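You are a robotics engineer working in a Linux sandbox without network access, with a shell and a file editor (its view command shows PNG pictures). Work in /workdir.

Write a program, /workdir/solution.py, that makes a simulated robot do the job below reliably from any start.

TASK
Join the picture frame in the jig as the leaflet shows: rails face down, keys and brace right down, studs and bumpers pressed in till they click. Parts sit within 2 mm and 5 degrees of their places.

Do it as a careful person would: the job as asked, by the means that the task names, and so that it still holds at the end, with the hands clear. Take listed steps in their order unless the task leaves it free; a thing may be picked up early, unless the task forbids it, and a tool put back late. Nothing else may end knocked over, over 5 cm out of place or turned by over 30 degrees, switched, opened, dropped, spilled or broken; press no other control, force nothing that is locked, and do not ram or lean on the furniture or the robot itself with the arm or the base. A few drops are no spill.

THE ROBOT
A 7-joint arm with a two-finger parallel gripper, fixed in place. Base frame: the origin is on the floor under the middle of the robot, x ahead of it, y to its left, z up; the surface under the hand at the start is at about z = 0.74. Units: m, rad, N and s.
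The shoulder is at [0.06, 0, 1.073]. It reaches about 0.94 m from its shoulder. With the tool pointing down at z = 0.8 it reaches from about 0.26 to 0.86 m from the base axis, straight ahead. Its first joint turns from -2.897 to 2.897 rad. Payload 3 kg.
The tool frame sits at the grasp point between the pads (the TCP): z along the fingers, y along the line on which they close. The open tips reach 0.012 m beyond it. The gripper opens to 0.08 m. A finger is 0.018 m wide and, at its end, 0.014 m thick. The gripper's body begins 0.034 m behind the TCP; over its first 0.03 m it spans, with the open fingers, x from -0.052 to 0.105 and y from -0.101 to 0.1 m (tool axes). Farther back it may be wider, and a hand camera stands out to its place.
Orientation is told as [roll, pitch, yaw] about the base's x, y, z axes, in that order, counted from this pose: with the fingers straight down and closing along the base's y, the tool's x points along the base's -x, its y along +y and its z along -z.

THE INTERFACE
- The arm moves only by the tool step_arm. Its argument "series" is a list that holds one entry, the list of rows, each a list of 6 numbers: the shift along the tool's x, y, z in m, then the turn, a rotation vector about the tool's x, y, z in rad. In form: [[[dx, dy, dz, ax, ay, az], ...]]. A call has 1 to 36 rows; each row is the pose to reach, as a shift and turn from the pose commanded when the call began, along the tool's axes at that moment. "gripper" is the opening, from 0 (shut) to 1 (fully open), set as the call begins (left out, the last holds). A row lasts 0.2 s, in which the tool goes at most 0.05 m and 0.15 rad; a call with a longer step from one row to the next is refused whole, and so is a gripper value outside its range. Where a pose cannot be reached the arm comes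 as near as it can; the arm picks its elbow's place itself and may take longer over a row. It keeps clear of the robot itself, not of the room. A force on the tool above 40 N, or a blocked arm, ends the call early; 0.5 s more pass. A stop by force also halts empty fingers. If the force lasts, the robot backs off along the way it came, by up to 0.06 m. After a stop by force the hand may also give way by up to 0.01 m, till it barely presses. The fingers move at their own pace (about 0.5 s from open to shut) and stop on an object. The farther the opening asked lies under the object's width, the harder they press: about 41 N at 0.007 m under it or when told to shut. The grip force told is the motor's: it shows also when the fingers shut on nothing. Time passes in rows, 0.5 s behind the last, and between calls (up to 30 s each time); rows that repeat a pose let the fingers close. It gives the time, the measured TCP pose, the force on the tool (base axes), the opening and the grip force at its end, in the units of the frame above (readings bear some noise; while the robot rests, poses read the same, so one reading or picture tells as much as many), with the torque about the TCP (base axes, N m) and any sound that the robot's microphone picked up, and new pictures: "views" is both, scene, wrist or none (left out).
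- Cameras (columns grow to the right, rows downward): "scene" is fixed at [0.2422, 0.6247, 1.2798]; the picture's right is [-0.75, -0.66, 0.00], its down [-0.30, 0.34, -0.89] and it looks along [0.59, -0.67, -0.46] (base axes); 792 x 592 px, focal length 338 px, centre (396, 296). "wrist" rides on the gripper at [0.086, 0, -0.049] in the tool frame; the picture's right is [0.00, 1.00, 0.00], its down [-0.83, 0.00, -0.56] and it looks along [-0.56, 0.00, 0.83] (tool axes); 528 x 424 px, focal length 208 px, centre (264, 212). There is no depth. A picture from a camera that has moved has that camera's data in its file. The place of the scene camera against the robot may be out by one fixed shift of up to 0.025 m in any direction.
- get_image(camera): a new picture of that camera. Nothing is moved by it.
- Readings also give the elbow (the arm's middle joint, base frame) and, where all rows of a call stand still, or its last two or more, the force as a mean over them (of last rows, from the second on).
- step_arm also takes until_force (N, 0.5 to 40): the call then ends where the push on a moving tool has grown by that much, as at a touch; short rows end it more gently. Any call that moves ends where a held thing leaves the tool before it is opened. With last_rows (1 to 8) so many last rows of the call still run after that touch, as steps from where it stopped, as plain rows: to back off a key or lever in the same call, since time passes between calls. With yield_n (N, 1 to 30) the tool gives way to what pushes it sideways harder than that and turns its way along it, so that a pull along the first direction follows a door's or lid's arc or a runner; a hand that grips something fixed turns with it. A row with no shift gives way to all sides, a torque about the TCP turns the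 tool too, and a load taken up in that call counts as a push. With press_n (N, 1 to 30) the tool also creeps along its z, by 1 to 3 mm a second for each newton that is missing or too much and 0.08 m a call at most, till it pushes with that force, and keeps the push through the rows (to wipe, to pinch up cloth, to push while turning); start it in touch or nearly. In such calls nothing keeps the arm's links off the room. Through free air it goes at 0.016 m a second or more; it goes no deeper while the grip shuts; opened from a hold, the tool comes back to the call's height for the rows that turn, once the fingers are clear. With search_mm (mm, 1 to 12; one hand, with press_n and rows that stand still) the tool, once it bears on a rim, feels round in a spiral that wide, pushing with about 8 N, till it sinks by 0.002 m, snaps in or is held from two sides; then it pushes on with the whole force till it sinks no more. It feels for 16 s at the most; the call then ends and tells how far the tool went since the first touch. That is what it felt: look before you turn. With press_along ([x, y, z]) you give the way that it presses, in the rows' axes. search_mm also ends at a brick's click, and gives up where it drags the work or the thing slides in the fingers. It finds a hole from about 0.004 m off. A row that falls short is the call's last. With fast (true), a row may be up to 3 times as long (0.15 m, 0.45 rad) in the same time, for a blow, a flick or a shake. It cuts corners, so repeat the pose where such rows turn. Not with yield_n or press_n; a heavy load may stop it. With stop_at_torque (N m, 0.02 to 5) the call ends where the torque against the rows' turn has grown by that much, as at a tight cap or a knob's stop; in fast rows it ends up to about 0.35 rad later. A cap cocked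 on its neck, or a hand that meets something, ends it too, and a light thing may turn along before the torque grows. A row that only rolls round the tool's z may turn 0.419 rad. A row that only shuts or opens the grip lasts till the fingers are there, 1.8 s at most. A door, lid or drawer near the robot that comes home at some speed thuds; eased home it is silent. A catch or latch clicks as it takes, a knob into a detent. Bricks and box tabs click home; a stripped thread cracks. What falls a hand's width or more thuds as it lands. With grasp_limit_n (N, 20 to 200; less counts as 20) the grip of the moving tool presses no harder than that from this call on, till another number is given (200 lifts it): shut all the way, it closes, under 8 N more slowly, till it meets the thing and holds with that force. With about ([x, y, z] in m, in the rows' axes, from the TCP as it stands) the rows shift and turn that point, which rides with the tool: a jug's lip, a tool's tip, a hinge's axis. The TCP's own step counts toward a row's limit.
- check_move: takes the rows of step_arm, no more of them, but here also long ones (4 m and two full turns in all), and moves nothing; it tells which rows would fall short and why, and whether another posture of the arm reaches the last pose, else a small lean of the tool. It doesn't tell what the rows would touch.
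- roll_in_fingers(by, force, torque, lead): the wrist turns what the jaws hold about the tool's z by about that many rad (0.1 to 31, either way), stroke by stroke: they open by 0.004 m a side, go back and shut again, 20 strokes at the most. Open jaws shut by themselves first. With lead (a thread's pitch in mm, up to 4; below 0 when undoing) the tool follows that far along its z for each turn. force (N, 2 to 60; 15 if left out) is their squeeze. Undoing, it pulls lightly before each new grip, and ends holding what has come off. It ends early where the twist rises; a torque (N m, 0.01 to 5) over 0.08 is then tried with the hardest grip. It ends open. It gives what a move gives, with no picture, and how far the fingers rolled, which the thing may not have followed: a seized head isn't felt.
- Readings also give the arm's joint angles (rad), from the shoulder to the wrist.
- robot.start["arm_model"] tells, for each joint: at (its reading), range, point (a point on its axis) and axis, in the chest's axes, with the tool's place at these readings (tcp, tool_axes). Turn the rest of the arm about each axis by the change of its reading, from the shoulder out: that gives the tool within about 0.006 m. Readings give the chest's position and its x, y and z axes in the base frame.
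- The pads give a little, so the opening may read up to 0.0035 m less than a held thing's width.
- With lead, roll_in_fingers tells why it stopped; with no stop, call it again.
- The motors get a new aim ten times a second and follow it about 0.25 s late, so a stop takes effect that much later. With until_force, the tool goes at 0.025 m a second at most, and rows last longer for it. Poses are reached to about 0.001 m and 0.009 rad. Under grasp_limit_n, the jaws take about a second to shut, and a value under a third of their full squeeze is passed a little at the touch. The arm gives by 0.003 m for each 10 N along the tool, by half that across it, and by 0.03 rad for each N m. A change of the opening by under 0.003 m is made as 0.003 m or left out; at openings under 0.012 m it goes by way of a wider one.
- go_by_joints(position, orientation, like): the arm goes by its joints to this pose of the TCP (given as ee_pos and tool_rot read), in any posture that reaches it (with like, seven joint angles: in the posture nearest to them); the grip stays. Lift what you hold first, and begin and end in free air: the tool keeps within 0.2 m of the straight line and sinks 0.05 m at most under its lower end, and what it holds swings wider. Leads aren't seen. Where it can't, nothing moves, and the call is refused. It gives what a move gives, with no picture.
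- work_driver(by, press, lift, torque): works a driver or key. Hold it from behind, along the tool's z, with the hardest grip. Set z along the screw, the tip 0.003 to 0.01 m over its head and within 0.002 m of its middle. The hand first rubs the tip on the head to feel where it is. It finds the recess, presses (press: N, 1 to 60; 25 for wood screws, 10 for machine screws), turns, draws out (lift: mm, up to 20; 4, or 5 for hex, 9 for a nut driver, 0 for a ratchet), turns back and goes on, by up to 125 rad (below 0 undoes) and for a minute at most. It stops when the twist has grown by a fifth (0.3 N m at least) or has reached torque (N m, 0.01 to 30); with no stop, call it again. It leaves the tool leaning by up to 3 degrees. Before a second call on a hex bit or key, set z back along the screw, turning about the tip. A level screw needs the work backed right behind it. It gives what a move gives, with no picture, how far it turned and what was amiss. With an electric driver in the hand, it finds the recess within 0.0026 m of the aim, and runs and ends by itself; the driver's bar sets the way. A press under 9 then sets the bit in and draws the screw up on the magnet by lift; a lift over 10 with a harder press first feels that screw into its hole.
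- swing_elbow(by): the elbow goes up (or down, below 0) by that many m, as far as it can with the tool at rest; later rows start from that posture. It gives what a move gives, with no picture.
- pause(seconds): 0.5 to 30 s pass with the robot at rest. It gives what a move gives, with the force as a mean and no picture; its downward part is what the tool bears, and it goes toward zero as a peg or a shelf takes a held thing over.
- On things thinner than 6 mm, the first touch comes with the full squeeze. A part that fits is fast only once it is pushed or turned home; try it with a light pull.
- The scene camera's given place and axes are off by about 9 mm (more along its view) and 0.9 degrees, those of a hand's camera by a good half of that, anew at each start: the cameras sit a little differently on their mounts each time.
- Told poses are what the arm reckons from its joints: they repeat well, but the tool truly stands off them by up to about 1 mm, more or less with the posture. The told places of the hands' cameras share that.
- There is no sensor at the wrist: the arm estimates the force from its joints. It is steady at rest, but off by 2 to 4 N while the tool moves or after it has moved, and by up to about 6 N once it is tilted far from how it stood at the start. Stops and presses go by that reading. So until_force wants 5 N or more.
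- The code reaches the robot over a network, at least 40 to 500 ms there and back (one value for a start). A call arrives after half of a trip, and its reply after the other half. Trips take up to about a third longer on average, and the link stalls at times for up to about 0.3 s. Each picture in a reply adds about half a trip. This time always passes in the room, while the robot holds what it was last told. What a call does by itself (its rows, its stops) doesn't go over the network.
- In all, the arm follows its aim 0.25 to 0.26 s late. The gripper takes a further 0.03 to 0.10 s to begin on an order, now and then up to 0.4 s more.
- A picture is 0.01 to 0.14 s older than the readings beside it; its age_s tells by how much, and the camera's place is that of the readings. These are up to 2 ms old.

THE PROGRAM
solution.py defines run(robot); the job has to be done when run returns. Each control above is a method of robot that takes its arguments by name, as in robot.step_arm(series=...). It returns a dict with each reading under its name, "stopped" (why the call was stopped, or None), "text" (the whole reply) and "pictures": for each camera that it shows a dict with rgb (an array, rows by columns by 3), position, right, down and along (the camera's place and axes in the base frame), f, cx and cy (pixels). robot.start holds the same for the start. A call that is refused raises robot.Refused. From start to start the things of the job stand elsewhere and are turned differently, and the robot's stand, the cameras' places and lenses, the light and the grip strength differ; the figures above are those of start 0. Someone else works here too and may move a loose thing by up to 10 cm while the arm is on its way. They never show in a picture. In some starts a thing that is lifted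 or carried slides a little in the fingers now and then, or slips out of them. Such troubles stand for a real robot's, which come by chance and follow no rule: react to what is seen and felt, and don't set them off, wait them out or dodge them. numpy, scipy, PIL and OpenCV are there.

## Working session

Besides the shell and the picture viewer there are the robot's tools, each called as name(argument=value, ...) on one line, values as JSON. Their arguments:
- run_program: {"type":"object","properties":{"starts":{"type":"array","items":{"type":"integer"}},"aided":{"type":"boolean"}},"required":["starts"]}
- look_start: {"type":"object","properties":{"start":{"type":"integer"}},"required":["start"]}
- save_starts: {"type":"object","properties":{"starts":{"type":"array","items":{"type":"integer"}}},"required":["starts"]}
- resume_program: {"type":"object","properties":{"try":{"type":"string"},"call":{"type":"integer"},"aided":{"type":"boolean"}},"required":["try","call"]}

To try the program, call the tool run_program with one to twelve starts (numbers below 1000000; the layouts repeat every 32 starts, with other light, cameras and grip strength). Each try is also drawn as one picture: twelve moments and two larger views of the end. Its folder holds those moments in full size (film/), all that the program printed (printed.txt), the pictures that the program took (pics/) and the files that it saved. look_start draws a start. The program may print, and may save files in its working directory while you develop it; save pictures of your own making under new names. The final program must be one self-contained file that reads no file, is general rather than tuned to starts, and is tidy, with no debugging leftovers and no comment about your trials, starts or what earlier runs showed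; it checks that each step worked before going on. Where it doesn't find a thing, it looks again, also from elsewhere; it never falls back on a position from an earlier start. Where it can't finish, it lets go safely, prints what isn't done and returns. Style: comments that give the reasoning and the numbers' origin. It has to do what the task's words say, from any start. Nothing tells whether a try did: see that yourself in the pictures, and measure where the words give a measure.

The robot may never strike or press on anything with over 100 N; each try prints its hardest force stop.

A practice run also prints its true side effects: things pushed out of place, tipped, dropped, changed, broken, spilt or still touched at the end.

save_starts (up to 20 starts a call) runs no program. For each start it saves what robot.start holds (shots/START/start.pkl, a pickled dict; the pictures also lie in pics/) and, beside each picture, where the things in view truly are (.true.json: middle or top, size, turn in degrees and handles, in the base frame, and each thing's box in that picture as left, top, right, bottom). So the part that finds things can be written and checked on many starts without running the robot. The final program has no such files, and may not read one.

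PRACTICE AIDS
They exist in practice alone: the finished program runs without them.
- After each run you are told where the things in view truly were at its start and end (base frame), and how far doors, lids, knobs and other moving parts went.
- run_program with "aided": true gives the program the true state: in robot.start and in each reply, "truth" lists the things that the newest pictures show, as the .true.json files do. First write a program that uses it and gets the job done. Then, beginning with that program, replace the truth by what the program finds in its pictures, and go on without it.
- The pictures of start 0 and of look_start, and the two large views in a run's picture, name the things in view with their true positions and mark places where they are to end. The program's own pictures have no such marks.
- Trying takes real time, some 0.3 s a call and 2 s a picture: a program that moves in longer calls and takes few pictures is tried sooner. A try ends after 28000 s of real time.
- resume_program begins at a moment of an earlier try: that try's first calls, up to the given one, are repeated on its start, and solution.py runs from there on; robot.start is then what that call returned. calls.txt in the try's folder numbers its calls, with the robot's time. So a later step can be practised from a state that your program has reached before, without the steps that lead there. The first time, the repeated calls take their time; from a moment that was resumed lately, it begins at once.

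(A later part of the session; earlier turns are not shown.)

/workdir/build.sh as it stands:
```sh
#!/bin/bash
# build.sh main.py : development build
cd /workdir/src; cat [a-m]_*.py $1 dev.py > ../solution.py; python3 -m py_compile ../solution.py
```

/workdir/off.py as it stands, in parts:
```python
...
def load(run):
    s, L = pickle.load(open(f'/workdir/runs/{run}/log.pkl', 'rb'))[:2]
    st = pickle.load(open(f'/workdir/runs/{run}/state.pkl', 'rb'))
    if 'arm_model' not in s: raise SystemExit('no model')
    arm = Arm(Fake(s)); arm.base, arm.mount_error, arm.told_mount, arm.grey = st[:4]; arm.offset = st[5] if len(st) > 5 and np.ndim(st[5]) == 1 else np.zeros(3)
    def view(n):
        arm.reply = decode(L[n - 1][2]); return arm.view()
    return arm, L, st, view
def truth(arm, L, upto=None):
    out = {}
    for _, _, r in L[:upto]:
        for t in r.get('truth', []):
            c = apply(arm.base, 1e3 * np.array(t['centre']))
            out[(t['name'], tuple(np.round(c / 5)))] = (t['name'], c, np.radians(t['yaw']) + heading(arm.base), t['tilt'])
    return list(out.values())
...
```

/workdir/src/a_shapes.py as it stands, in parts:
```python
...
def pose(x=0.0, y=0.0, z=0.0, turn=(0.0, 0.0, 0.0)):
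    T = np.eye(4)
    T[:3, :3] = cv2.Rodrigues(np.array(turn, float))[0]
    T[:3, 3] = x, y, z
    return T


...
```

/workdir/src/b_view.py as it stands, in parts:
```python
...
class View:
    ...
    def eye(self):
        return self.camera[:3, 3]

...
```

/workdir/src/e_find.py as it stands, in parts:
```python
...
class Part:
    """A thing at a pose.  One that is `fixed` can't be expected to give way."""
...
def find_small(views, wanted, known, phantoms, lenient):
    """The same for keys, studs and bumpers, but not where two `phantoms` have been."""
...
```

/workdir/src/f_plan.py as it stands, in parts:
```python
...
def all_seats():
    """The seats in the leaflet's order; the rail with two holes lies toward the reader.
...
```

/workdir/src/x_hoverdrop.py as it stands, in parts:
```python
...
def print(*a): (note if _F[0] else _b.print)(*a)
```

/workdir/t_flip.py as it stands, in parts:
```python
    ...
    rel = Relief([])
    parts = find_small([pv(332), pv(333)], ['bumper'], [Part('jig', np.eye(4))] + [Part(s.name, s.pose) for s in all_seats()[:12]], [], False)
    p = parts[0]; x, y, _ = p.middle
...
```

```bash
cd /workdir && cat src/g_job.py
```

```text
# ---------------------------------------------------------------- the job

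# Camera places (x, y) from which the board and the table around it are seen.
SURVEY = [(300, 40), (300, -150), (200, -260), (-200, -260), (-330, -140), (-330, 20)]
WIDE_SURVEY = [(0, -40), (450, -60), (450, -260), (0, -330), (-480, -260), (-480, -40),
               (170, 60), (-170, 60)]
TRIES = 14          # for each seat; turning a part over takes two or three


class Job:
    def __init__(self, robot):
        self.arm = Arm(robot)
        self.jig, self.seats, self.loose = Part("jig", np.eye(4), fixed=True), all_seats(), []
        self.lost_at = None     # where a part was last known to be
        self.taken_at = None    # the tool's pose as it closed on the held part
        self.taken_for = None   # the seat that the held part is meant for
        self.blocked = []       # holds on the way to which the fingers met something
        self.wary = False       # the hand has run into something, so it goes by feel for now
        self.phantoms = []      # small parts that were seen from afar, but were not there to be taken

    # ------------------------------------------------------------ moving about

    def seated(self):
        return [seat.part for seat in self.seats if seat.part]

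    def things(self, but=None):
        return [part for part in [self.jig] + self.seated() + self.loose if part is not but]

    def outline(self, opening):
        """Points over the hand and what it holds, in the tool's frame."""
        arm = self.arm
        finger = FINGER[::3] + (0, max(arm.opening, opening or 0) / 2, 0)
        load = [apply(arm.load[1], arm.load[0].points)] if arm.load else []
        return np.vstack([HAND_BODY, finger, finger * (1, -1, 1)] + load)

    def go(self, goal, opening=None, **options):
        """Up, across and down, no higher than it takes to pass over everything, so that a part
        that slips has little way to fall."""
        arm, relief, points = self.arm, Relief(self.things()), self.outline(opening)
        here = arm.tool
        if near_leaflet(apply(goal, points), 0):
            raise Mishap("the leaflet is in the way")
        if self.wary:
            options["until_force"] = 15
        # A long way also clears whatever may have been put on the board unseen.
        floor = 28 if apart(here, goal) > 25 else TABLE_Z
        for height in range(int(min(here[2, 3], goal[2, 3])), 240, 6):
            ends = [raised(T, max(height - T[2, 3], 0)) for T in (here, goal)]
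            sweep = np.vstack([apply(T, points) for T in ends[:1] + arm.line(*ends, 8.0, 0.06)])
            if sweep[:, 2].min() > floor and relief.clears(sweep, 5, 5) and not near_leaflet(sweep, 0):
                break
        way = [T for T, end in zip(ends, (here, goal)) if T[2, 3] > end[2, 3] + 1]
        # A move that begins under load ends off by as much as the arm gave, so it is repeated.
        for goals in (way + [goal], [goal]):
            arrived = arm.move(*goals, opening=opening, **options)
            self.check_load()
            if not arrived:
                self.wary = True
                break
            if np.linalg.norm((arm.tool - goal)[:3, 3]) < 4:
                return
        raise Mishap(f"the arm fell short ({arm.stopped})")

    def look_down(self, point, height, yaw, opening=None):
        """A view from `height` above a point, or from as much higher as the hand needs."""
        arm, relief, outline = self.arm, Relief(self.things()), self.outline(opening)

        def placed(yaw):
            x, y = point[:2] - 8 * np.array([np.cos(yaw), np.sin(yaw)])
            return arm.camera_at(x, y, point[2] + height, yaw)

        tool = placed(yaw)
        # What is out of reach is seen aslant, and then has to lie between the fingers.
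        if apart(tool @ arm.mount, pose(*point)) > 0.6 * height:
            tool = placed(arm.bearing(point))
        # What lies at the leaflet's foot is seen with the hand turned toward the robot.
        if near_leaflet(apply(tool, outline), 40):
            tool = placed(arm.bearing(point) + PI)
        points = apply(tool, outline)
        lift = np.max(relief.height(points, 5) + 6 - points[:, 2], initial=0)
        while near_leaflet(points + lift * UP, 40):
            lift += 5
        self.go(raised(tool, lift), opening, look=True)
        return arm.view()

    def feel(self, goal, force, step=2.0):
        """Goes slowly toward a pose till the push grows by `force`, which has to be 5 or more to
        stand out from the reading's drift.  Returns how far above the pose the tool has stopped."""
        self.arm.move(goal, step=step, until_force=force)
        self.check_load()
        return self.arm.tool[2, 3] - goal[2, 3]

    def check_load(self):
        arm = self.arm
        # No part is as thin as 4.
        if arm.load and ("left the tool" in arm.stopped or arm.opening < 4):
            self.lost_at, arm.load = apply(arm.tool @ arm.load[1], arm.load[0].middle), None
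            raise Mishap("the part slipped out of the fingers")

    def rise(self):
        """Goes up clear of everything, empty-handed, and sets the elbow right."""
        arm = self.arm
        if arm.tool[2, 3] < 70:
            arm.move(raised(arm.tool, 80 - arm.tool[2, 3]))
        x, y = arm.tool[:2, 3]
        if arm.elbow_astray():
            self.go(hand(np.clip(x, -300, 300), np.clip(y, -60, 0), 150, arm.bearing((x, y))))
            arm.raise_elbow()

    # ------------------------------------------------------------ finding

    def missing(self):
        """The names of the parts that are still needed and whose places are unknown."""
        names = [seat.name for seat in self.seats if not seat.part]
        for part in self.loose:
            if part.name in names:
                names.remove(part.name)
        return names

    def look_round(self, places):
        """Views from 270 up, where a key still spans some 15 pixels."""
        views = []
        for x, y in places:
            self.go(self.arm.camera_at(x, y, 270, PI / 2, 0.25), 80, look=True)
            views.append(self.arm.view())
        return views

    def survey(self, views, fallen=True, lenient=False):
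        self.loose += find_bars(views, self.missing(), self.things(), fallen)
        self.loose += find_small(views, self.missing(), self.things(), self.phantoms, lenient)

    def get_bearings(self):
        """Finds the jig, the board and the parts."""
        arm = self.arm
        # A right fit explains nine tenths of the edges; one that sits on wrong edges, about half.
        for least in (0.85, 0.8, 0.75, 0.7):
            find_jig(arm)
            arm.raise_elbow()
            if calibrate(arm, least):
                break
        else:
            raise Stuck("the jig's corners are not to be made out")
        save_state(self)  #D
        views = self.look_round(SURVEY)
        board = find_board(views)
        # The board's far edges are good to some 7 mm only, so a small difference means nothing.
        if np.hypot(*board[:2, 3]) < 14 and abs(heading(board)) < 0.035:
            self.survey(views, fallen=False)
        else:
            arm.base = inv(board) @ arm.base
            self.shift_jig(inv(board))
            save_state(self)  #D

    def shift_jig(self, T):
        change = T @ inv(self.jig.pose)
        for thing in [self.jig] + self.seats + self.seated():
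            thing.pose = change @ thing.pose

    def check_jig(self, view):
        """The jig is loose too: if its corners are not where they were, it is looked for."""
        T, found = fit_jig(self.jig.pose, view, self.seated())
        # A single view from the moving hand is good to some 2 mm.
        if found is None or (found > 0.5 and apart(T, self.jig.pose) < 2.6):
            return
        for shift in (0, 100, -100):
            view = self.look_down(self.jig.middle + (shift, -80, 0), 240, PI / 2)
            score, T = match_corners(view, (-350, -300, 350, 300), 0, 2.0)
            T, found = fit_jig(T, view, self.seated())
            if score > 0.3 and found and found > 0.5:
                if apart(T, self.jig.pose) < 1.5 and abs(heading(inv(T) @ self.jig.pose)) < 0.012:
                    return
                self.shift_jig(T)
                raise Mishap("the jig has moved")
        raise Stuck("the jig is no longer to be seen")

    def find(self, seat):
        """The loose parts for a seat, the nearest first.  One that got lost is looked for at once, as it
        may lie in the way: first round where it was, then everywhere."""
        def parts():
            return [part for part in self.loose if part.name == seat.name]

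        if self.lost_at is not None:
            (x, y, _), self.lost_at = self.lost_at, None
            # Its like nearby, known only from afar, would be taken for it; they are found anew too.
            self.loose = [part for part in self.loose if part.seen_close or part not in parts()
                          or np.hypot(*(part.middle[:2] - (x, y))) > 120]
            views = self.look_round([(x, min(y, 60) - 70), (x + 30, min(y, 60) + 20)])
            # The bars around may have been knocked aside, or so far that they have to be found anew.
            for bar in list(self.loose):
                if bar.shape.long and np.hypot(*(bar.middle[:2] - (x, y))) < 180:
                    seen = locate_bar([bar.name], *bar.middle[:2], heading(bar.pose), views,
                                      Relief([self.jig]), 14, bar.pose)
                    note("refresh", bar.name, bar.middle, seen.middle, seen.score)  #D
                    if seen.score > 0.55:
                        bar.pose = seen.pose
                    elif seen.score < 0.25:
                        self.loose.remove(bar)
            self.survey(views)
            if not parts() and np.hypot(*(seat.spot[:2] - (x, y))) < 30 and seat.tries % 3:
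                # Stuck halfway into its seat, a part shows only in a close look.
                self.loose.append(Part(seat.name, raised(seat.pose, 8)))
        if not parts():
            # It may have been mistaken for another part, now and then even in a close look.
            self.loose = [part for part in self.loose if part.seen_close and seat.tries % 3]
            self.survey(self.look_round(SURVEY))
        if not parts():
            self.survey(self.look_round(WIDE_SURVEY), lenient=True)
        if not parts():
            self.phantoms = []
            raise Mishap(f"no {seat.name} is to be seen")
        # One that has dropped right by the seat would be in the way of any other.
        found = sorted(parts(), key=lambda part: apart(part.pose, seat.pose))
        return found[:1] if apart(found[0].pose, seat.pose) < 35 else found

    def relocate(self, part, views, reach):
        """Corrects a loose part's pose from close views; one that is gone is forgotten."""
        x, y, _ = part.middle
        relief = Relief([thing for thing in self.things(part) if thing.shape.long])
        # Parts that look alike from afar are told apart now.
        alike = next((names for names in (LONG_RAILS, ("key", "stud")) if part.name in names), [part.name])
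        names = [name for name in alike if any(seat.name == name and not seat.part for seat in self.seats)]
        if part.shape.long:
            seen = locate_bar(names, x, y, heading(part.pose), views, relief, reach, part.pose)
        else:
            seen = locate_small(names, x, y, views, relief, reach, part)
        note("relocate", part.name, part.middle, "->", seen.name, seen.middle, np.degrees(heading(seen.pose)), "up %.3f" % seen.pose[2, 2], seen.score)  #D
        # A part in full view scores about 0.7, and bare ground 0.1.  Brass blurs its own edges.
        if seen.score < (0.3 if seen.name == "stud" else 0.42):
            self.loose.remove(part)
            self.lost_at = part.middle
            self.phantoms += [part] * (not part.shape.long)
            raise Mishap(f"the {part.name} is not where it was")
        name = part.name
        for other in self.loose:
            if other.name == seen.name != name and name in LONG_RAILS:
                other.name, other.shape = name, part.shape
        vars(part).update(vars(seen), seen_close=True)
        # Two parts in one place are one part that was found twice.
        self.loose = [other for other in self.loose if other is part or not overlap(part, other)]
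        if seen.name != name:
            raise Mishap(f"what looked like a {name} is a {seen.name}")

    # ------------------------------------------------------------ taking and holding

    def choose_hold(self, part, seat):
        """The best hold on a part, or None, and whether it leads straight to the seat."""
        planner = Planner(self.arm, self.things(part), self.blocked)
        hold = planner.direct(part, seat)
        direct = hold is not None
        if not direct and not planner.topple(part):
            hold = planner.indirect(part)
        if hold: note("hold", part.name, "direct" if direct else "indirect", twist(hold.held)[:3], "yaw", np.degrees(self.arm.wrist_yaw(hold.tool)), "tilt", np.degrees(np.arcsin(hold.tool[2, 0])), "open", hold.opening, "cost", hold.cost)  #D
        return hold, direct

    def drag_free(self, part):
        """Tips over a part that can't be taken as it lies, or draws it away from its neighbours."""
        arm, planner = self.arm, Planner(self.arm, self.things(part))
        plan = planner.topple(part) or planner.drag(part)
        if plan:
            tool, shift = plan
            note("drag", part.name, tool[:3, 3], shift)  #D
            self.go(raised(tool, 15), 0)
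            if self.feel(raised(tool, -4), 5, 1.5) > 0.5:
                # The rubber tips grip better than the board does.
                steps = np.linspace(0, 1, int(np.linalg.norm(shift) / 3) + 2)
                arm.run([pose(*s * shift) @ arm.tool for s in steps], press_n=6, until_force=15)
            arm.move(raised(arm.tool, 30), step=10)
        self.blocked, self.lost_at = [], part.middle
        self.loose.remove(part)
        if not plan:
            # What seems to be in the way may not be there, so the whole spot is looked at afresh.
            self.loose = [other for other in self.loose if np.linalg.norm(other.middle - part.middle) > 60]
            self.phantoms += [part] * (not part.shape.long)
            raise Mishap(f"there is no room or reach for taking the {part.name}")

    def take(self, parts, seat):
        """Picks up one of some parts, or sets one free.  Returns whether the hand now holds a
        part that can go straight to the seat."""
        arm = self.arm
        for part in parts:
            if hold := self.choose_hold(part, seat)[0]:
                break
        else:
            part = parts[seat.tries % len(parts)]
        top = np.r_[part.middle[:2], apply(part.pose, part.shape.vertices)[:, 2].max()]
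        # Long parts are seen from higher up and from over their end, to get them in whole.
< truncated lines 289-357 >
...)
        self.feel(raised(tool, -0.3), 6, 1.5)
        self.let_go(arm.opening + (14 if stop else 6))
        self.loose.append(Part(seat.name, laid))

    # ------------------------------------------------------------ fitting

    def orient(self, seat):
        """Chooses among the ways in which a symmetric part can go into its seat."""
        arm, (shape, held) = self.arm, self.arm.load
        # A part that sits deeper in the fingers than planned is let go a little higher.
        target = raised(seat.entry, 2.2)
        way = Planner(arm, self.things()).delivery(seat.name, held, arm.opening + 1, target)
        if way is None:
            raise Mishap(f"held so, the {seat.name} can't be brought to its place")
        arm.load = shape, held @ inv(way[1])

    def aim(self, target, proud):
        """The tool's pose that brings the held part `proud` mm over a place."""
        return raised(target, proud) @ inv(self.arm.load[1])

    def hover(self, target, proud):
        """Brings the held part exactly over a place.  The joints stick within a millimetre of
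        their aim, so the move is repeated with what is left of the error."""
        arm, goal, corners = self.arm, self.aim(target, proud), self.arm.load[0].vertices
        self.go(raised(goal, 6))
        for lift in (2.5, 0, 0, 0, 0):
            arm.move(raised(goal, lift), step=2, rest=1)
            self.check_load()
            error = apply(arm.tool @ arm.load[1], corners) - apply(target, corners)
            note("  hover", lift, np.hypot(*error.T[:2]).max())  #D
            if not lift and np.hypot(*error.T[:2]).max() < 0.35:
                break

    def measure_rails(self, view, near):
        """Corrects the poses of the seated rails from their edges near a point."""
        self.check_jig(view)
        for seat in self.seats[:4]:
            shape, T = seat.part.shape, seat.part.pose
            close = np.linalg.norm(apply(T, shape.points) - near, axis=1) < 45
            # Two mitres meet in one line, which tells nothing of either.
            x, y = np.abs(shape.points[:, 0]), shape.points[:, 1]
            close &= np.abs(x + y + 13.5 - shape.high[0]) > 0.5
            # The wider search is for a rail that has been pushed about in the jig.
            fits = [fit_edges(shape, T, [view], (0.8, 0.8, 0.02, 1e-4, 1e-4, 0.003), reaches, select=close)
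                    for reaches in ((3, 2, 1.5), (7, 4, 2, 1.5))]
            T, found, count = max(fits, key=lambda fit: round(fit[1], 1))
            if count > 8:  #D
                note("  rail", seat.name, twist(inv(seat.pose) @ T)[:2], 1e3 * twist(inv(seat.pose) @ T)[5], found, count)  #D
            if count > 8 and found > 0.5:
                seat.part.pose = T
            elif count > 15 and found < 0.3:
                raise Mishap(f"the {seat.name} is not to be made out in the jig")

    def place_of(self, seat):
        """A seat as it truly lies, from the rails that form it."""
        if seat.name == "brace":
            near, far = (apply(rail.part.pose, (0, 7, 0)) for rail in self.seats[:2])
            return flat(*(near + far)[:2] / 2, FRAME_Z, np.arctan2(*(far - near)[1::-1]))
        rails = [rail for rail in self.seats[:4] if np.min(np.linalg.norm(
            apply(rail.pose, rail.part.shape.points)[:, :2] - seat.pose[:2, 3], axis=1)) < 8]
        moved = [twist(inv(seat.pose) @ rail.part.pose @ inv(rail.pose) @ seat.pose) for rail in rails]
        note("  place", *[m[:2] for m in moved])  #D
        return seat.pose @ untwist(np.mean(moved, 0) * (1, 1, 0, 0, 0, 1))

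    def fit_rail(self, seat):
        """Sets a rail down in the jig.  It is carried 27 over its place, its own height and 6 more."""
        arm = self.arm
        self.go(self.aim(seat.pose, 27), look=True)
        self.check_hold(seat.name, arm.view())
        self.check_jig(arm.view())
        # A short rail comes down outside its place, clear of the mitres, to just over the jig's
        # corners.  Sliding inward, its mitres then set the long rails right.
        outside = seat.pose @ pose(y=-4 if seat.name == "short rail" else 0)
        self.go(self.aim(outside, 27), rest=1)
        if self.feel(self.aim(outside, 11.5), 8) < 2:
            self.feel(self.aim(seat.pose, 11.5), 10, 1.0)
            self.feel(self.aim(seat.pose, -1.5), 10, 1.5)
        note("rail at", twist(inv(seat.pose) @ arm.tool @ arm.load[1]), arm.reply["contact_force"])  #D
        if (arm.tool @ arm.load[1])[2, 3] > FRAME_Z + seat.proud:
            raise Mishap(f"the {seat.name} caught on its way down")
        self.let_go(arm.opening + 8)

    def search_in(self, entry):
        """Lowers a small part into its hole, feeling round for it if need be.  Returns how far
        above `entry` the tool has stayed."""
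        arm = self.arm
        if self.feel(entry, 7, 1.0) > 1.5:
            arm.run([arm.tool] * 3, press_n=8, search_mm=3, press_along=(-arm.tool[2, :3]).tolist())
            self.check_load()
            note("searched", arm.tool[2, 3] - entry[2, 3], (arm.tool - entry)[:2, 3], arm.stopped[:40])  #D
        return arm.tool[2, 3] - entry[2, 3]

    def ease_in(self, entry):
        """The same for the brace, which has to enter two pockets at once.

        The pads keep it level against some 0.25 N m only.  The 8 N of the robot's own search
        would tip one end in and wedge it, so it is rubbed round with half of that.
        """
        arm, count = self.arm, np.arange(97)
        push = float(np.clip(arm.reply["contact_force"][2] + 3.5, 2, 8))
        # A spiral out to 2.5 mm whose turns lie 0.5 mm apart, less than the play in the pockets.
        spiral = 0.25 * np.sqrt(count) * np.exp(3.2j * np.sqrt(count))
        left = self.feel(entry, 5, 1.0)
        for first in range(0, 96, 12):
            # On top of the rails it is 12 mm above `entry`.
            if left < 8:
                break
            steps = spiral[first + 1:first + 13] - spiral[first]
            arm.run([pose(step.real, step.imag) @ arm.tool for step in steps], press_n=push,
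                    press_along=(-arm.tool[2, :3]).tolist())
            self.check_load()
            left = arm.tool[2, 3] - entry[2, 3]
            note("searched", left, (arm.tool - entry)[:2, 3])  #D
        return self.feel(raised(arm.tool, -left), 7, 1.0) if 1.5 < left < 8 else left

    def rub_home(self):
        """For a brace that is stuck halfway.  Pulled up, it could take a rail along, so it is let go
        and rubbed round under the fingertips: on its high end, if only one end has dipped in."""
        arm = self.arm
        self.check_hold("brace", arm.view())
        ends = apply(arm.tool @ arm.load[1], [(-55, 0, 0), (55, 0, 0)])
        x, y, z = ends[ends[:, 2].argmax()] if np.ptp(ends[:, 2]) > 4 else ends.mean(0)
        self.let_go(arm.opening + 6)
        tool = hand(x, y, z + TIP, heading(self.jig.pose) + PI / 2)
        self.go(raised(tool, 14), 0)
        self.feel(raised(tool, FRAME_Z - z), 6, 1.5)
        arm.run([arm.tool] * 3, press_n=15, search_mm=3)
        note("RUBBED", ends[:, 2], arm.tool[2, 3] - TIP - FRAME_Z)  #D
        arm.move(raised(arm.tool, 30), step=6)

    def fit_inlay(self, seat):
        """Sets a key, the brace, a stud or a bumper well into its place and lets it go."""
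        arm, depth = self.arm, 9 if SHAPES[seat.name].round else 14
        if seat.name == "brace":
            self.go(self.aim(seat.pose, depth + 12), look=True)
            view = arm.view()
        else:
            view = self.look_down(seat.spot, 85, yaw_of(self.aim(seat.pose, 0)))
            self.measure_rails(view, seat.spot)
            if seat.tries > 1 and sits(seat, view):
                seat.in_doubt = True
                raise Mishap(f"there is a {seat.name} in that place already")
        self.check_hold(seat.name, view)
        target = self.place_of(seat)
        self.hover(target, depth + 1.5)
        entry = self.aim(target, seat.proud)
        if seat.name != "brace":
            tips = entry[2, 3] - tip_drop(np.arcsin(entry[2, 0]))
            entry = raised(entry, np.clip(FRAME_Z + 1 - tips, 0, 2.2))
        left = self.ease_in(entry) if seat.name == "brace" else self.search_in(entry)
        note("left", seat.name, left, twist(inv(entry) @ arm.tool)[:2], true_hold(self.arm, seat.name))  #D
        if left <= 1.5:
            self.let_go(arm.opening + 6)
        elif seat.name == "brace" and left < 9:
            self.rub_home()
        else:
            arm.move(raised(arm.tool, 20), step=5, look=True)
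            self.check_load()
            self.check_hold(seat.name, arm.view())
            raise Mishap(f"the {seat.name} did not find its way in")

    def press(self, seat):
        """Presses a part home with the shut fingertips, a stud or bumper till it clicks.
        Returns whether it is down."""
        arm, clicks = self.arm, SHAPES[seat.name].round
        tool = hand(*seat.spot[:2], seat.pose[2, 3] + TIP, heading(self.jig.pose) + PI / 2)
        self.go(raised(tool, seat.proud + 11), 0)
        height = self.feel(raised(tool, -3), 6, 1.5) - 3
        note("touch", height)  #D
        # Higher up lies something that is not in its place; lower down the place is empty.
        if not -2.2 < height < seat.proud + 4:
            return False
        # Pressing straight down, the arm also pushes away from its base with a third of the force,
        # which would shift the rails in the jig and twist the keys.  A lean of 10 degrees cancels that.
        bearing = arm.bearing(seat.spot)
        along = -np.array([0.18 * np.cos(bearing), 0.18 * np.sin(bearing), 0.984]) @ tool[:3, :3]
        # Push fits take up to 30 N.  The told height is good to half a millimetre, so the harder
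        # press is for what is surely proud.
        for force in (24, 30, 30) if clicks else (15, 30):
            if not arm.clicked if clicks else height > (0.3 if force < 20 else 0.7):
                arm.run([arm.tool] * 10, press_n=force, press_along=along.tolist())
                height = arm.tool[2, 3] - tool[2, 3]
                note("pressed", force, height, arm.reply["contact_force"], arm.clicked)  #D
        arm.move(raised(arm.tool, 30), step=6)
        return height < (1.6 if clicks and arm.clicked else 1)

    def look_at_seat(self, seat):
        return self.look_down(seat.spot, 100, heading(self.jig.pose) + PI / 2, 80)

    def fill(self, seat):
        """One try at getting a part into its seat."""
        arm = self.arm
        again, seat.in_doubt = seat.in_doubt and sits(seat, self.look_at_seat(seat)), False
        if not again:
            parts = self.find(seat)
            if seat.name == "brace":
                for spot in apply(seat.pose, [(-65, 0, 0), (65, 0, 0)]):
                    self.measure_rails(self.look_down(spot, 85, heading(seat.pose), 80), spot)
            if not self.take(parts, seat):
                return
            self.orient(seat)
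            arm.clicked = False
            (self.fit_rail if "rail" in seat.name else self.fit_inlay)(seat)
        seat.part, spot = Part(seat.name, seat.pose, fixed=True), seat.spot
        try:
            down, view = self.press(seat), self.look_at_seat(seat)
            self.check_jig(view)
            if not (sits(seat, view) and down):
                raise Mishap(f"the {seat.name} does not sit right")
        except Mishap:
            seat.part, seat.in_doubt, self.lost_at = None, not again, spot
            raise
        self.lost_at, self.blocked, self.phantoms, self.wary = None, [], [], False

    def inspect(self):
        """Looks over the whole frame, and closely at what seems amiss.  A seat whose part has
        gone counts as empty again."""
        views = [self.look_down(apply(self.jig.pose, (x, -65, FRAME_Z)), 150,
                                heading(self.jig.pose) + PI / 2, 80) for x in (-55, 55)]
        self.check_jig(views[1])
        for seat in self.seats:
            if seat.part and not sits(seat, views[int(apply(inv(self.jig.pose), seat.spot)[0] > 0)]):
                if not sits(seat, self.look_at_seat(seat)):
                    seat.part, self.lost_at = None, seat.spot
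                    raise Mishap(f"the {seat.name} is no longer in its place")

    def feel_keys(self):
        """A key that was drawn up when a rail got lifted looks the same from above, so all are felt."""
        for seat in self.seats:
            if seat.name == "key" and not self.press(seat):
                seat.part, seat.in_doubt, self.lost_at = None, True, seat.spot
                raise Mishap("a key is not right down")

    def work(self):
        """Fills the seats in their order, trying again after each mishap."""
        arm, ready, shaken = self.arm, False, False
        ready = resumed(self)  #D
        for _ in range(80):
            seat = next((seat for seat in self.seats if not seat.part), None)
            try:
                if seat:
                    seat.tries += 1
                    if seat.tries > TRIES:
                        raise Stuck(f"the {seat.name} would not go in")
                if not ready:
                    self.get_bearings()
                    ready = True
                checkpoint(self)  #D
                if arm.load:
                    self.lay_down()
                self.rise()
                if shaken and not seat:
                    self.feel_keys()
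                    shaken = False
                # Repeated trouble may come from a part that was fitted before.
                if not seat or seat.tries % 4 == 0:
                    self.inspect()
                if not seat:
                    # The hand ends well clear of both the frame and the leaflet.
                    self.go(arm.camera_at(*self.jig.middle[:2] - (0, 65), 220, PI / 2))
                    return
                self.fill(seat)
            # A fit that breaks down on a poor picture is also mended by another look.
            except (Mishap, ValueError, cv2.error) as mishap:
                note("MISHAP", mishap, "" if isinstance(mishap, Mishap) else _tb.format_exc())  #D
                print(f"Trying again: {mishap}.")
                shaken |= any(seat.part for seat in self.seats if seat.name == "key")
        raise Stuck("too much has gone wrong")

    def withdraw(self):
        """Sets down what is held and takes the hand away."""
        arm = self.arm
        if arm.load:
            self.go(raised(self.taken_at, 12))
            self.feel(self.taken_at, 6)
            self.let_go(arm.opening + 6)
        arm.move(raised(arm.tool, max(150 - arm.tool[2, 3], 1)))


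def run(robot):
    job = Job(robot)
    try:
        job.work()
    except (Stuck, Mishap) as trouble:
        print(f"Giving up: {trouble}.  Not done:", ", ".join(s.name for s in job.seats if not s.part))
    try:
        job.withdraw()
    except Mishap as mishap:
        print(f"The hand could not withdraw: {mishap}.")
```

```bash
cd /workdir && ./build.sh && tail -60 runs/049_start200/notes.txt | cut -c1-170; cat resume.py
```

```text
#637   fit bum 0.44 0.6, bum 0.45 0.6, bum 0.43 0.6, bum 0.36 0.6, bum 0.29 0.6, bum 0.32 0.5,
#637   fit bum 0.38 0.7, bum 0.37 0.5, bum 0.44 0.6, bum 0.27 0.7, bum 0.41 0.6, bum 0.40 -0.0,
#638   run 11 [ -1.75  36.   192.27] -> [ -1.34  35.62 192.99] [-0.20 1.30 2.00] 80.20 {'gripper': 1.0}  []
#639   run 14 [409.83 -43.65 192.27] -> [408.94 -43.18 192.36] [-0.20 1.00 1.40] 80.20 {'gripper': 1.0}  []
#640   run 7 [ 448.25 -184.    192.27] -> [ 449.07 -183.53  192.8 ] [-0.40 1.30 0.80] 80.20 {'gripper': 1.0}  []
#641   run 15 [  -1.75 -254.    192.27] -> [  -1.76 -254.64  192.04] [0.50 1.00 0.50] 80.20 {'gripper': 1.0}  []
#642   run 16 [-481.75 -184.    192.27] -> [-481.69 -183.85  193.04] [0.40 1.50 1.90] 80.20 {'gripper': 1.0}  []
#643   run 6 [-413.86  -60.13  192.27] -> [-413.98  -58.95  192.56] [0.20 -0.50 0.90] 80.20 {'gripper': 1.0}  []
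#644   run 19 [151.77  52.14 192.27] -> [151.81  52.21 191.48] [0.40 0.00 0.60] 80.20 {'gripper': 1.0}  []
#645   run 11 [-151.5    47.73  192.27] -> [-151.89   46.83  192.2 ] [0.90 0.70 0.50] 80.20 {'gripper': 1.0}  []
#645   fit bum 0.24 0.6, bum 0.19 0.6, bum 0.23 0.5, bum 0.22 0.6, bum 0.21 0.0, bum 0.19 0.0,
#645   fit bum 0.14 0.6, bum 0.08 0.6, bum -0.02 1.0, bum 0.13 0.6, bum 0.19 0.5, bum 0.10 0.6,
#645   fit bum 0.20 0.0, bum 0.17 0.0, bum 0.17 0.0, bum 0.17 0.0, bum 0.17 -0.0, bum 0.13 -0.0,
#645   fit bum 0.08 0.0, bum 0.15 -0.0, bum 0.14 -0.0, bum 0.13 0.0, bum 0.15 -0.0, bum 0.11 0.5,
#645   fit bum 0.11 0.0, bum 0.09 0.6, bum 0.06 -0.0, bum 0.14 0.0, bum 0.09 0.7, bum 0.08 0.6,
#645   fit bum 0.32 0.6, bum 0.36 0.7, bum 0.36 0.7, bum 0.32 -0.0, bum 0.31 -0.0, bum 0.32 0.6,
#645   fit bum 0.15 -0.0, bum 0.15 -0.0, bum 0.12 -0.0, bum 0.16 -0.0, bum 0.15 0.0, bum 0.19 -0.0,
#645   fit bum 0.15 -0.0, bum 0.15 0.6, bum 0.20 0.0, bum 0.15 0.0, bum 0.17 0.0, bum 0.16 0.6,
#645   fit bum 0.50 1.0, bum 0.42 0.6, bum 0.45 -0.0, bum 0.40 0.0, bum 0.51 0.6, bum 0.36 -0.0,
#645   fit bum 0.21 0.6, bum 0.22 0.0, bum 0.25 0.6, bum 0.32 0.6, bum 0.19 -0.0, bum 0.28 0.6,
#645   fit bum 0.24 0.6, bum 0.29 0.0, bum 0.24 0.6, bum 0.24 0.6, bum 0.17 0.0, bum 0.21 0.0,
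#645   fit bum 0.50 1.0, bum 0.42 0.6, bum 0.45 -0.0, bum 0.40 0.0, bum 0.51 0.6, bum 0.36 -0.0,
#645   fit bum 0.11 0.6, bum 0.07 0.6, bum 0.06 1.0, bum 0.13 1.0, bum 0.10 0.6, bum 0.14 0.5,
#645   fit bum 0.25 -0.0, bum 0.32 0.6, bum 0.32 -0.0, bum 0.29 -0.0, bum 0.29 0.6, bum 0.25 0.0,
#645   fit bum 0.21 0.6, bum 0.22 0.0, bum 0.25 0.6, bum 0.32 0.6, bum 0.19 -0.0, bum 0.28 0.6,
#645   fit bum 0.22 0.6, bum 0.23 0.6, bum 0.20 0.0, bum 0.21 0.0, bum 0.19 -0.0, bum 0.16 0.7,
#645   fit bum 0.41 0.6, bum 0.32 0.6, bum 0.32 0.0, bum 0.31 -0.0, bum 0.35 0.6, bum 0.45 0.6,
#645   fit bum 0.56 1.0, bum 0.29 0.0, bum 0.40 0.0, bum 0.44 -0.0, bum 0.39 0.0, bum 0.48 -1.0,
#645   fit bum 0.11 -0.0, bum 0.10 -0.0, bum 0.08 0.0, bum 0.12 -0.0, bum 0.16 0.0, bum 0.12 -0.0,
#645   fit bum 0.40 0.0, bum 0.38 0.0, bum 0.43 0.6, bum 0.31 -0.0, bum 0.33 0.6, bum 0.31 -0.0,
#645   fit bum 0.24 0.6, bum 0.19 0.6, bum 0.23 0.5, bum 0.22 0.6, bum 0.21 0.0, bum 0.19 0.0,
#645   fit bum 0.14 0.6, bum 0.08 0.6, bum -0.02 1.0, bum 0.13 0.6, bum 0.19 0.5, bum 0.10 0.6,
#645   fit bum 0.20 0.0, bum 0.17 0.0, bum 0.17 0.0, bum 0.17 0.0, bum 0.17 -0.0, bum 0.13 -0.0,
#645   fit bum 0.08 0.0, bum 0.15 -0.0, bum 0.14 -0.0, bum 0.13 0.0, bum 0.15 -0.0, bum 0.11 0.5,
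#645   fit bum 0.11 0.0, bum 0.09 0.6, bum 0.06 -0.0, bum 0.14 0.0, bum 0.09 0.7, bum 0.08 0.6,
#645   fit bum 0.32 0.6, bum 0.36 0.7, bum 0.36 0.7, bum 0.32 -0.0, bum 0.31 -0.0, bum 0.32 0.6,
#645   fit bum 0.15 -0.0, bum 0.15 -0.0, bum 0.12 -0.0, bum 0.16 -0.0, bum 0.15 0.0, bum 0.19 -0.0,
#645   fit bum 0.15 -0.0, bum 0.15 0.6, bum 0.20 0.0, bum 0.15 0.0, bum 0.17 0.0, bum 0.16 0.6,
#645   fit bum 0.50 1.0, bum 0.42 0.6, bum 0.45 -0.0, bum 0.40 0.0, bum 0.51 0.6, bum 0.36 -0.0,
#645   fit bum 0.21 0.6, bum 0.22 0.0, bum 0.25 0.6, bum 0.32 0.6, bum 0.19 -0.0, bum 0.28 0.6,
#645   fit bum 0.24 0.6, bum 0.29 0.0, bum 0.24 0.6, bum 0.24 0.6, bum 0.17 0.0, bum 0.21 0.0,
#645   fit bum 0.50 1.0, bum 0.42 0.6, bum 0.45 -0.0, bum 0.40 0.0, bum 0.51 0.6, bum 0.36 -0.0,
#645   fit bum 0.11 0.6, bum 0.07 0.6, bum 0.06 1.0, bum 0.13 1.0, bum 0.10 0.6, bum 0.14 0.5,
#645   fit bum 0.25 -0.0, bum 0.32 0.6, bum 0.32 -0.0, bum 0.29 -0.0, bum 0.29 0.6, bum 0.25 0.0,
#645   fit bum 0.21 0.6, bum 0.22 0.0, bum 0.25 0.6, bum 0.32 0.6, bum 0.19 -0.0, bum 0.28 0.6,
#645   fit bum 0.22 0.6, bum 0.23 0.6, bum 0.20 0.0, bum 0.21 0.0, bum 0.19 -0.0, bum 0.16 0.7,
#645   fit bum 0.41 0.6, bum 0.32 0.6, bum 0.32 0.0, bum 0.31 -0.0, bum 0.35 0.6, bum 0.45 0.6,
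#645   fit bum 0.56 1.0, bum 0.29 0.0, bum 0.40 0.0, bum 0.44 -0.0, bum 0.39 0.0, bum 0.48 -1.0,
#645   fit bum 0.11 -0.0, bum 0.10 -0.0, bum 0.08 0.0, bum 0.12 -0.0, bum 0.16 0.0, bum 0.12 -0.0,
#645   fit bum 0.40 0.0, bum 0.38 0.0, bum 0.43 0.6, bum 0.31 -0.0, bum 0.33 0.6, bum 0.31 -0.0,
#645 found bumper [227.59 195.12  -0.01] 36.01 up 0.57 0.45 True
#646   run 13 [201.73  98.37  51.75] -> [202.23  98.44  51.11] [-0.50 0.20 1.40] 80.20 {'gripper': 1.0}  []
#646   fit bum 0.38 0.5, bum 0.28 0.0, bum 0.41 -0.0, bum 0.40 -0.0, bum 0.36 0.6, bum 0.35 -0.0,
#646   fit bum 0.27 -0.1, bum 0.42 -0.6, bum 0.38 0.9, bum 0.40 1.0, bum 0.39 0.9, bum 0.43 0.9,
#646 relocate bumper [227.59 195.12  -0.01] -> bumper [221.4  201.52   0.01] -9.99 up -0.000 0.41
#646 MISHAP the bumper is not where it was 
#646 Trying again: the bumper is not where it was.
#646 Giving up: the bumper would not go in.  Not done: bumper
#647   run 3 [202.23  98.44 150.  ] -> [202.45  98.89 150.81] [0.90 0.40 1.40] 80.20 {}  []
#647 cpu 355.10
"""resume.py RUN CALL: dev build that goes on from that checkpoint"""
import pickle, sys, subprocess
run, call = sys.argv[1], int(sys.argv[2])
subprocess.run(['/workdir/build.sh'] + sys.argv[3:])
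ck = pickle.load(open(f'/workdir/runs/{run}/ck.pkl', 'rb'))
if call not in ck: raise SystemExit(str(sorted(ck)))
s = pickle.load(open(f'/workdir/runs/{run}/log.pkl', 'rb'))[0]
keep = {k: s[k] for k in ('arm_model', 'chest position', 'chest axes')}
keep['pictures'] = {c: {**p, 'rgb': p['rgb'][:2, :2]} for c, p in s['pictures'].items()}
open('/workdir/solution.py', 'a').write(f'\nRESUME = _pickle.loads({pickle.dumps((call, ck[call], keep))!r})\n')
```

```bash
cd /workdir && cat > t_spot.py <<'EOF'
exec(open('off.py').read())
import builtins
arm, L, st, view = load('049_start200')
ck = pickle.load(open('runs/049_start200/ck.pkl','rb'))
print(sorted(ck)[-25:])
def note(*a):
    if a and a[0]=='found': print('   ',*a)
seats = all_seats()
known = [Part('jig', np.eye(4), fixed=True)] + [Part(s.name, s.pose, fixed=True) for s in seats[:-2]]
for pair in [(382,383),(453,454),(478,479),(500,501),(585,586)]:
    try:
        vs=[view(n) for n in pair]
    except Exception as e:
        print(pair,'ERR',e); continue
    t=time.time()
    f=find_small(vs, ['bumper','bumper'], known, [], False)
    print(pair, [(p.name,np.round(p.middle,1),round(p.score,2), round(p.pose[2,2],2)) for p in f], round(time.time()-t,1))
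    print('   truth', [(n,np.round(c,1)) for n,c,_,_ in truth(arm,L[pair[0]-1:pair[1]]) if 'bump' in n])
EOF
python3 t_spot.py 2>&1 | tail -40
```

```text
[262, 269, 286, 301, 317, 338, 350, 362, 379, 391, 422, 450, 451, 456, 474, 480, 498, 502, 520, 542, 562, 581, 587, 607, 627]
    found bumper [-137.7319782  -140.16977905    1.35511803] 2.0694724053199125e-07 up 1.00 0.7961267407777847 True
    found bumper [-53.79389117 -79.54510859  41.90879842] -17.11785744053871 up 0.00 0.8338635660516828 True
(382, 383) [('bumper', array([-137.7, -140.2,    1.4]), np.float64(0.8), np.float64(1.0)), ('bumper', array([-53.8, -79.5,  41.9]), np.float64(0.83), np.float64(0.0))] 6.1
   truth [('rubber bumper', array([-138.6, -140.7,    8.5])), ('rubber bumper', array([-55.2, -79.9,  40.5]))]
    found bumper [-66.4838395  -70.70751636  41.55047408] 18.000003775961616 up 0.61 0.8462807893852553 True
    found bumper [-46.88990257 -97.80730528  20.95855867] -69.86053709321745 up 0.00 0.6287522613537501 True
(453, 454) [('bumper', array([-66.5, -70.7,  41.6]), np.float64(0.85), np.float64(0.61)), ('bumper', array([-46.9, -97.8,  21. ]), np.float64(0.63), np.float64(0.0))] 8.1
   truth [('rubber bumper', array([-36.1, -82. ,  40.5])), ('rubber bumper', array([-62.9, -70.7,  33.5]))]
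    found bumper [-66.28721948 -51.41601373  27.9759124 ] 96.14340405491298 up 0.00 0.8161118501481587 True
    found bumper [-36.00213015 -80.66267327  41.92329659] 89.77330139473317 up 0.63 0.8066433681747376 True
(478, 479) [('bumper', array([-66.3, -51.4,  28. ]), np.float64(0.82), np.float64(0.0)), ('bumper', array([-36. , -80.7,  41.9]), np.float64(0.81), np.float64(0.63))] 5.1
   truth [('rubber bumper', array([-36.1, -82. ,  40.5])), ('rubber bumper', array([-62.9, -70.7,  33.5]))]
    found bumper [-61.87283071 -74.62741064  41.82692211] 89.79928740189916 up 0.53 0.8503888848711452 True
    found bumper [-37.71478979 -52.86420411  20.89472601] -36.07972728546299 up 0.00 0.7451421003908535 True
(500, 501) [('bumper', array([-61.9, -74.6,  41.8]), np.float64(0.85), np.float64(0.53)), ('bumper', array([-37.7, -52.9,  20.9]), np.float64(0.75), np.float64(0.0))] 3.6
   truth [('rubber bumper', array([-36.1, -82. ,  40.5])), ('rubber bumper', array([-62.9, -70.7,  33.5]))]
    found bumper [-47.1960294  -57.78985964  27.99850183] -69.9152518440098 up -0.00 0.7328855103179439 True
    found bumper [-61.69515188 -74.74052065  40.64572893] 126.01702511551011 up 0.61 0.808179226540746 True
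(585, 586) [('bumper', array([-47.2, -57.8,  28. ]), np.float64(0.73), np.float64(-0.0)), ('bumper', array([-61.7, -74.7,  40.6]), np.float64(0.81), np.float64(0.61))] 4.4
   truth [('rubber bumper', array([-36.1, -82. ,  40.5])), ('rubber bumper', array([-62.9, -70.7,  33.5]))]
```

```bash
cd /workdir && python3 - <<'EOF'
import re
s=open('t_spot.py').read()
s=s.replace("seats[:-2]]","seats[:-2]] + [Part(s.name, s.pose, fixed=True) for s in seats[-2:] if s.pose[0,3] < 0]")
s=s.replace("[(382,383),","[").replace("['bumper','bumper']","['bumper']")
open('t_spot.py','w').write(s)
EOF
python3 t_spot.py 2>&1 | tail -40; grep -n "^#45[0-9] \|^#47[4-9] \|^#48[0-2] \|^#50[0-2]" runs/049_start200/notes.txt | grep -v "fit " | cut -c1-190
```

```text
[262, 269, 286, 301, 317, 338, 350, 362, 379, 391, 422, 450, 451, 456, 474, 480, 498, 502, 520, 542, 562, 581, 587, 607, 627]
    found bumper [-46.88990257 -97.80730528  20.95855867] -69.86053709321745 up 0.00 0.6287522613537501 True
(453, 454) [('bumper', array([-46.9, -97.8,  21. ]), np.float64(0.63), np.float64(0.0))] 7.1
   truth [('rubber bumper', array([-36.1, -82. ,  40.5])), ('rubber bumper', array([-62.9, -70.7,  33.5]))]
    found bumper [-36.57894612 -63.8008777   28.02828727] 143.5669302958276 up -0.00 0.7939392481738923 True
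(478, 479) [('bumper', array([-36.6, -63.8,  28. ]), np.float64(0.79), np.float64(-0.0))] 2.2
   truth [('rubber bumper', array([-36.1, -82. ,  40.5])), ('rubber bumper', array([-62.9, -70.7,  33.5]))]
    found bumper [-37.71478979 -52.86420411  20.89472601] -36.07972728546299 up 0.00 0.7451421003908535 True
(500, 501) [('bumper', array([-37.7, -52.9,  20.9]), np.float64(0.75), np.float64(0.0))] 3.1
   truth [('rubber bumper', array([-36.1, -82. ,  40.5])), ('rubber bumper', array([-62.9, -70.7,  33.5]))]
    found bumper [-47.1960294  -57.78985964  27.99850183] -69.9152518440098 up -0.00 0.7328855103179439 True
(585, 586) [('bumper', array([-47.2, -57.8,  28. ]), np.float64(0.73), np.float64(-0.0))] 2.2
   truth [('rubber bumper', array([-36.1, -82. ,  40.5])), ('rubber bumper', array([-62.9, -70.7,  33.5]))]
1138:#450   run 5 [-63.75  13.36  76.49] -> [-63.28  13.31  76.46] [0.70 0.10 1.50] 80.20 {'gripper': 1.0}  []
1139:#450   jig [-1.06 -0.04] -0.10 0.92 36
1141:#450 SEATED bumper [-0.34  0.75 -0.24] [-0. -0. -0.] 0.94
1142:#450 checkpoint
1143:#450 hold bumper indirect [-5.29  0.    9.23] yaw -20.35 tilt -20.05 open 32.00 cost 1.13
1144:#451   run 13 [-429.62  -13.03   56.67] -> [-429.4   -14.22   54.44] [1.50 0.40 1.30] 80.20 {'gripper': 1.0}  []
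1147:#451 relocate bumper [-437.66    1.62    9.18] -> bumper [-439.58    9.87    0.02] -19.33 up 0.499 0.24
1148:#451 MISHAP the bumper is not where it was 
1149:#451 Trying again: the bumper is not where it was.
1150:#451 checkpoint
1151:#452   run 1 [-429.4   -14.22   80.  ] -> [-429.98  -13.51   80.24] [0.00 0.20 0.10] 80.20 {}  []
1152:#453   run 9 [-399.78  -51.28  192.27] -> [-400.27  -51.88  192.37] [0.60 0.40 0.90] 80.20 {'gripper': 1.0}  []
1153:#454   run 4 [-344.18  -20.18  192.27] -> [-343.71  -19.62  192.79] [-0.10 1.10 1.10] 80.20 {'gripper': 1.0}  []
1184:#454 found bumper [-46.89 -97.81  20.96] -69.86 up 0.00 0.63 True
1185:#455   run 11 [-57.34 -13.57  68.45] -> [-56.9  -13.84  68.77] [-1.20 1.20 0.70] 80.20 {'gripper': 1.0}  []
1188:#455 relocate bumper [-46.89 -97.81  20.96] -> bumper [-53.65 -95.98  24.4 ] -160.01 up 0.937 0.46
1189:#455 hold bumper indirect [-2.74  2.02  6.14] yaw -6.74 tilt 0.00 open 34.91 cost 7.34
1190:#456   run 5 [-55.22 -98.98  70.19] -> [-54.76 -98.97  69.78] [0.30 0.20 0.50] 80.20 {}  []
1193:#456 relocate bumper [-53.65 -95.98  24.4 ] -> bumper [-57.55 -97.65  21.06] -90.00 up 0.603 0.27
1194:#456 MISHAP the bumper is not where it was 
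1195:#456 Trying again: the bumper is not where it was.
1196:#456 checkpoint
1197:#457   run 1 [-54.76 -98.97  80.  ] -> [-55.26 -98.9   79.58] [0.40 0.40 -0.60] 80.20 {}  []
1198:#458   run 6 [-55.4  -89.98 192.27] -> [-55.26 -90.33 192.68] [-0.50 1.40 0.90] 80.20 {'gripper': 1.0}  []
1199:#459   run 5 [-25.4    0.02 192.27] -> [-26.15   0.05 192.08] [-0.80 1.20 1.80] 80.20 {'gripper': 1.0}  []
1326:#474   run 14 [ -53.44 -328.13   50.06] -> [ -51.93 -327.3    49.63] [0.30 1.30 0.30] 80.20 {'gripper': 1.0}  []
1329:#474 relocate bumper [ -29.78 -409.65    1.28] -> bumper [ -26.8  -404.29   -0.02] -93.62 up 0.001 0.09
1330:#474 MISHAP the bumper is not where it was 
1331:#474 Trying again: the bumper is not where it was.
1332:#474 checkpoint
1333:#475   run 1 [ -51.93 -327.3    80.  ] -> [ -52.44 -327.93   79.83] [0.30 -0.50 0.40] 80.20 {}  []
1334:#476   run 12 [-56.75  19.86 126.49] -> [-56.73  19.9  126.26] [-0.80 0.20 0.80] 80.20 {'gripper': 1.0}  []
1335:#477   run 6 [ 53.25  19.86 126.49] -> [ 53.72  19.65 126.63] [0.80 0.50 0.70] 80.20 {'gripper': 1.0}  []
1336:#477   jig [ 0.48 -0.05] -0.03 0.98 58
1337:#477 SEATED bottom rail [-0.15  0.66  0.01] [ 0.   -0.    0.03] 0.88
1338:#477 SEATED plain rail [-0.06 -0.06  0.03] [-0.  -0.  -0.1] 1.00
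1339:#477 SEATED short rail [ 0.05 -0.24  0.01] [-0.    0.    0.01] 0.91
1340:#477 SEATED short rail [ 0.34 -0.22 -0.  ] [-0.    0.   -0.02] 0.86
1341:#477 SEATED key [0. 0. 0.] 1.00
1342:#477 SEATED key [0. 0. 0.] 1.00
1343:#477 SEATED key [0. 0. 0.] 0.91
1344:#477 SEATED key [0. 0. 0.] 1.00
1345:#477 SEATED brace [ 0.41 -0.08  0.02] [-0.   -0.   -0.03] 1.00
1347:#477 SEATED stud [ 0.39  0.05 -0.02] [-0.01  0.   -0.  ] 0.65
1349:#477 SEATED stud [-0.33 -0.02 -0.01] [ 0.    0.02 -0.  ] 0.73
1351:#477 SEATED bumper [-0.22  0.57 -0.05] [-0. -0. -0.] 0.93
1352:#478   run 15 [ -31.53 -403.66  192.27] -> [ -31.35 -403.36  191.05] [0.90 1.00 0.20] 80.20 {'gripper': 1.0}  []
1353:#479   run 5 [  -1.53 -313.66  192.27] -> [  -2.45 -313.19  192.05] [-0.60 0.40 0.60] 80.20 {'gripper': 1.0}  []
1374:#479 found bumper [-38.29 -54.18  20.95] -27.21 up 0.00 0.76 True
1375:#480   run 13 [-46.94  30.26  68.44] -> [-46.1   29.51  69.37] [0.00 0.70 1.60] 80.20 {'gripper': 1.0}  []
1378:#480 relocate bumper [-38.29 -54.18  20.95] -> bumper [-31.25 -46.9   43.72] 120.00 up 0.938 0.24
1379:#480 MISHAP the bumper is not where it was 
1380:#480 Trying again: the bumper is not where it was.
1381:#480 checkpoint
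1382:#481   run 1 [-46.1   29.51  80.  ] -> [-46.1   29.65  79.87] [-0.50 1.10 -0.10] 80.20 {}  []
1383:#482   run 6 [-40.04 -48.19 192.27] -> [-40.14 -47.75 192.68] [0.30 0.80 1.40] 80.20 {'gripper': 1.0}  []
1519:#500   run 6 [ -36.59 -416.21  192.27] -> [ -37.07 -416.3   192.45] [0.60 1.40 1.10] 80.20 {'gripper': 1.0}  []
1520:#501   run 5 [  -6.59 -326.21  192.27] -> [  -5.98 -326.2   191.75] [-0.10 0.10 0.80] 80.20 {'gripper': 1.0}  []
1541:#501 found bumper [-37.71 -52.86  20.89] -36.08 up 0.00 0.75 True
1542:#502   run 13 [-46.27  31.59  68.38] -> [-47.3   31.56  68.37] [0.00 0.70 0.20] 80.20 {'gripper': 1.0}  []
1545:#502 relocate bumper [-37.71 -52.86  20.89] -> bumper [-30.36 -45.18  43.52] -179.98 up 0.941 0.29
1546:#502 MISHAP the bumper is not where it was 
1547:#502 Trying again: the bumper is not where it was.
1548:#502 checkpoint
```

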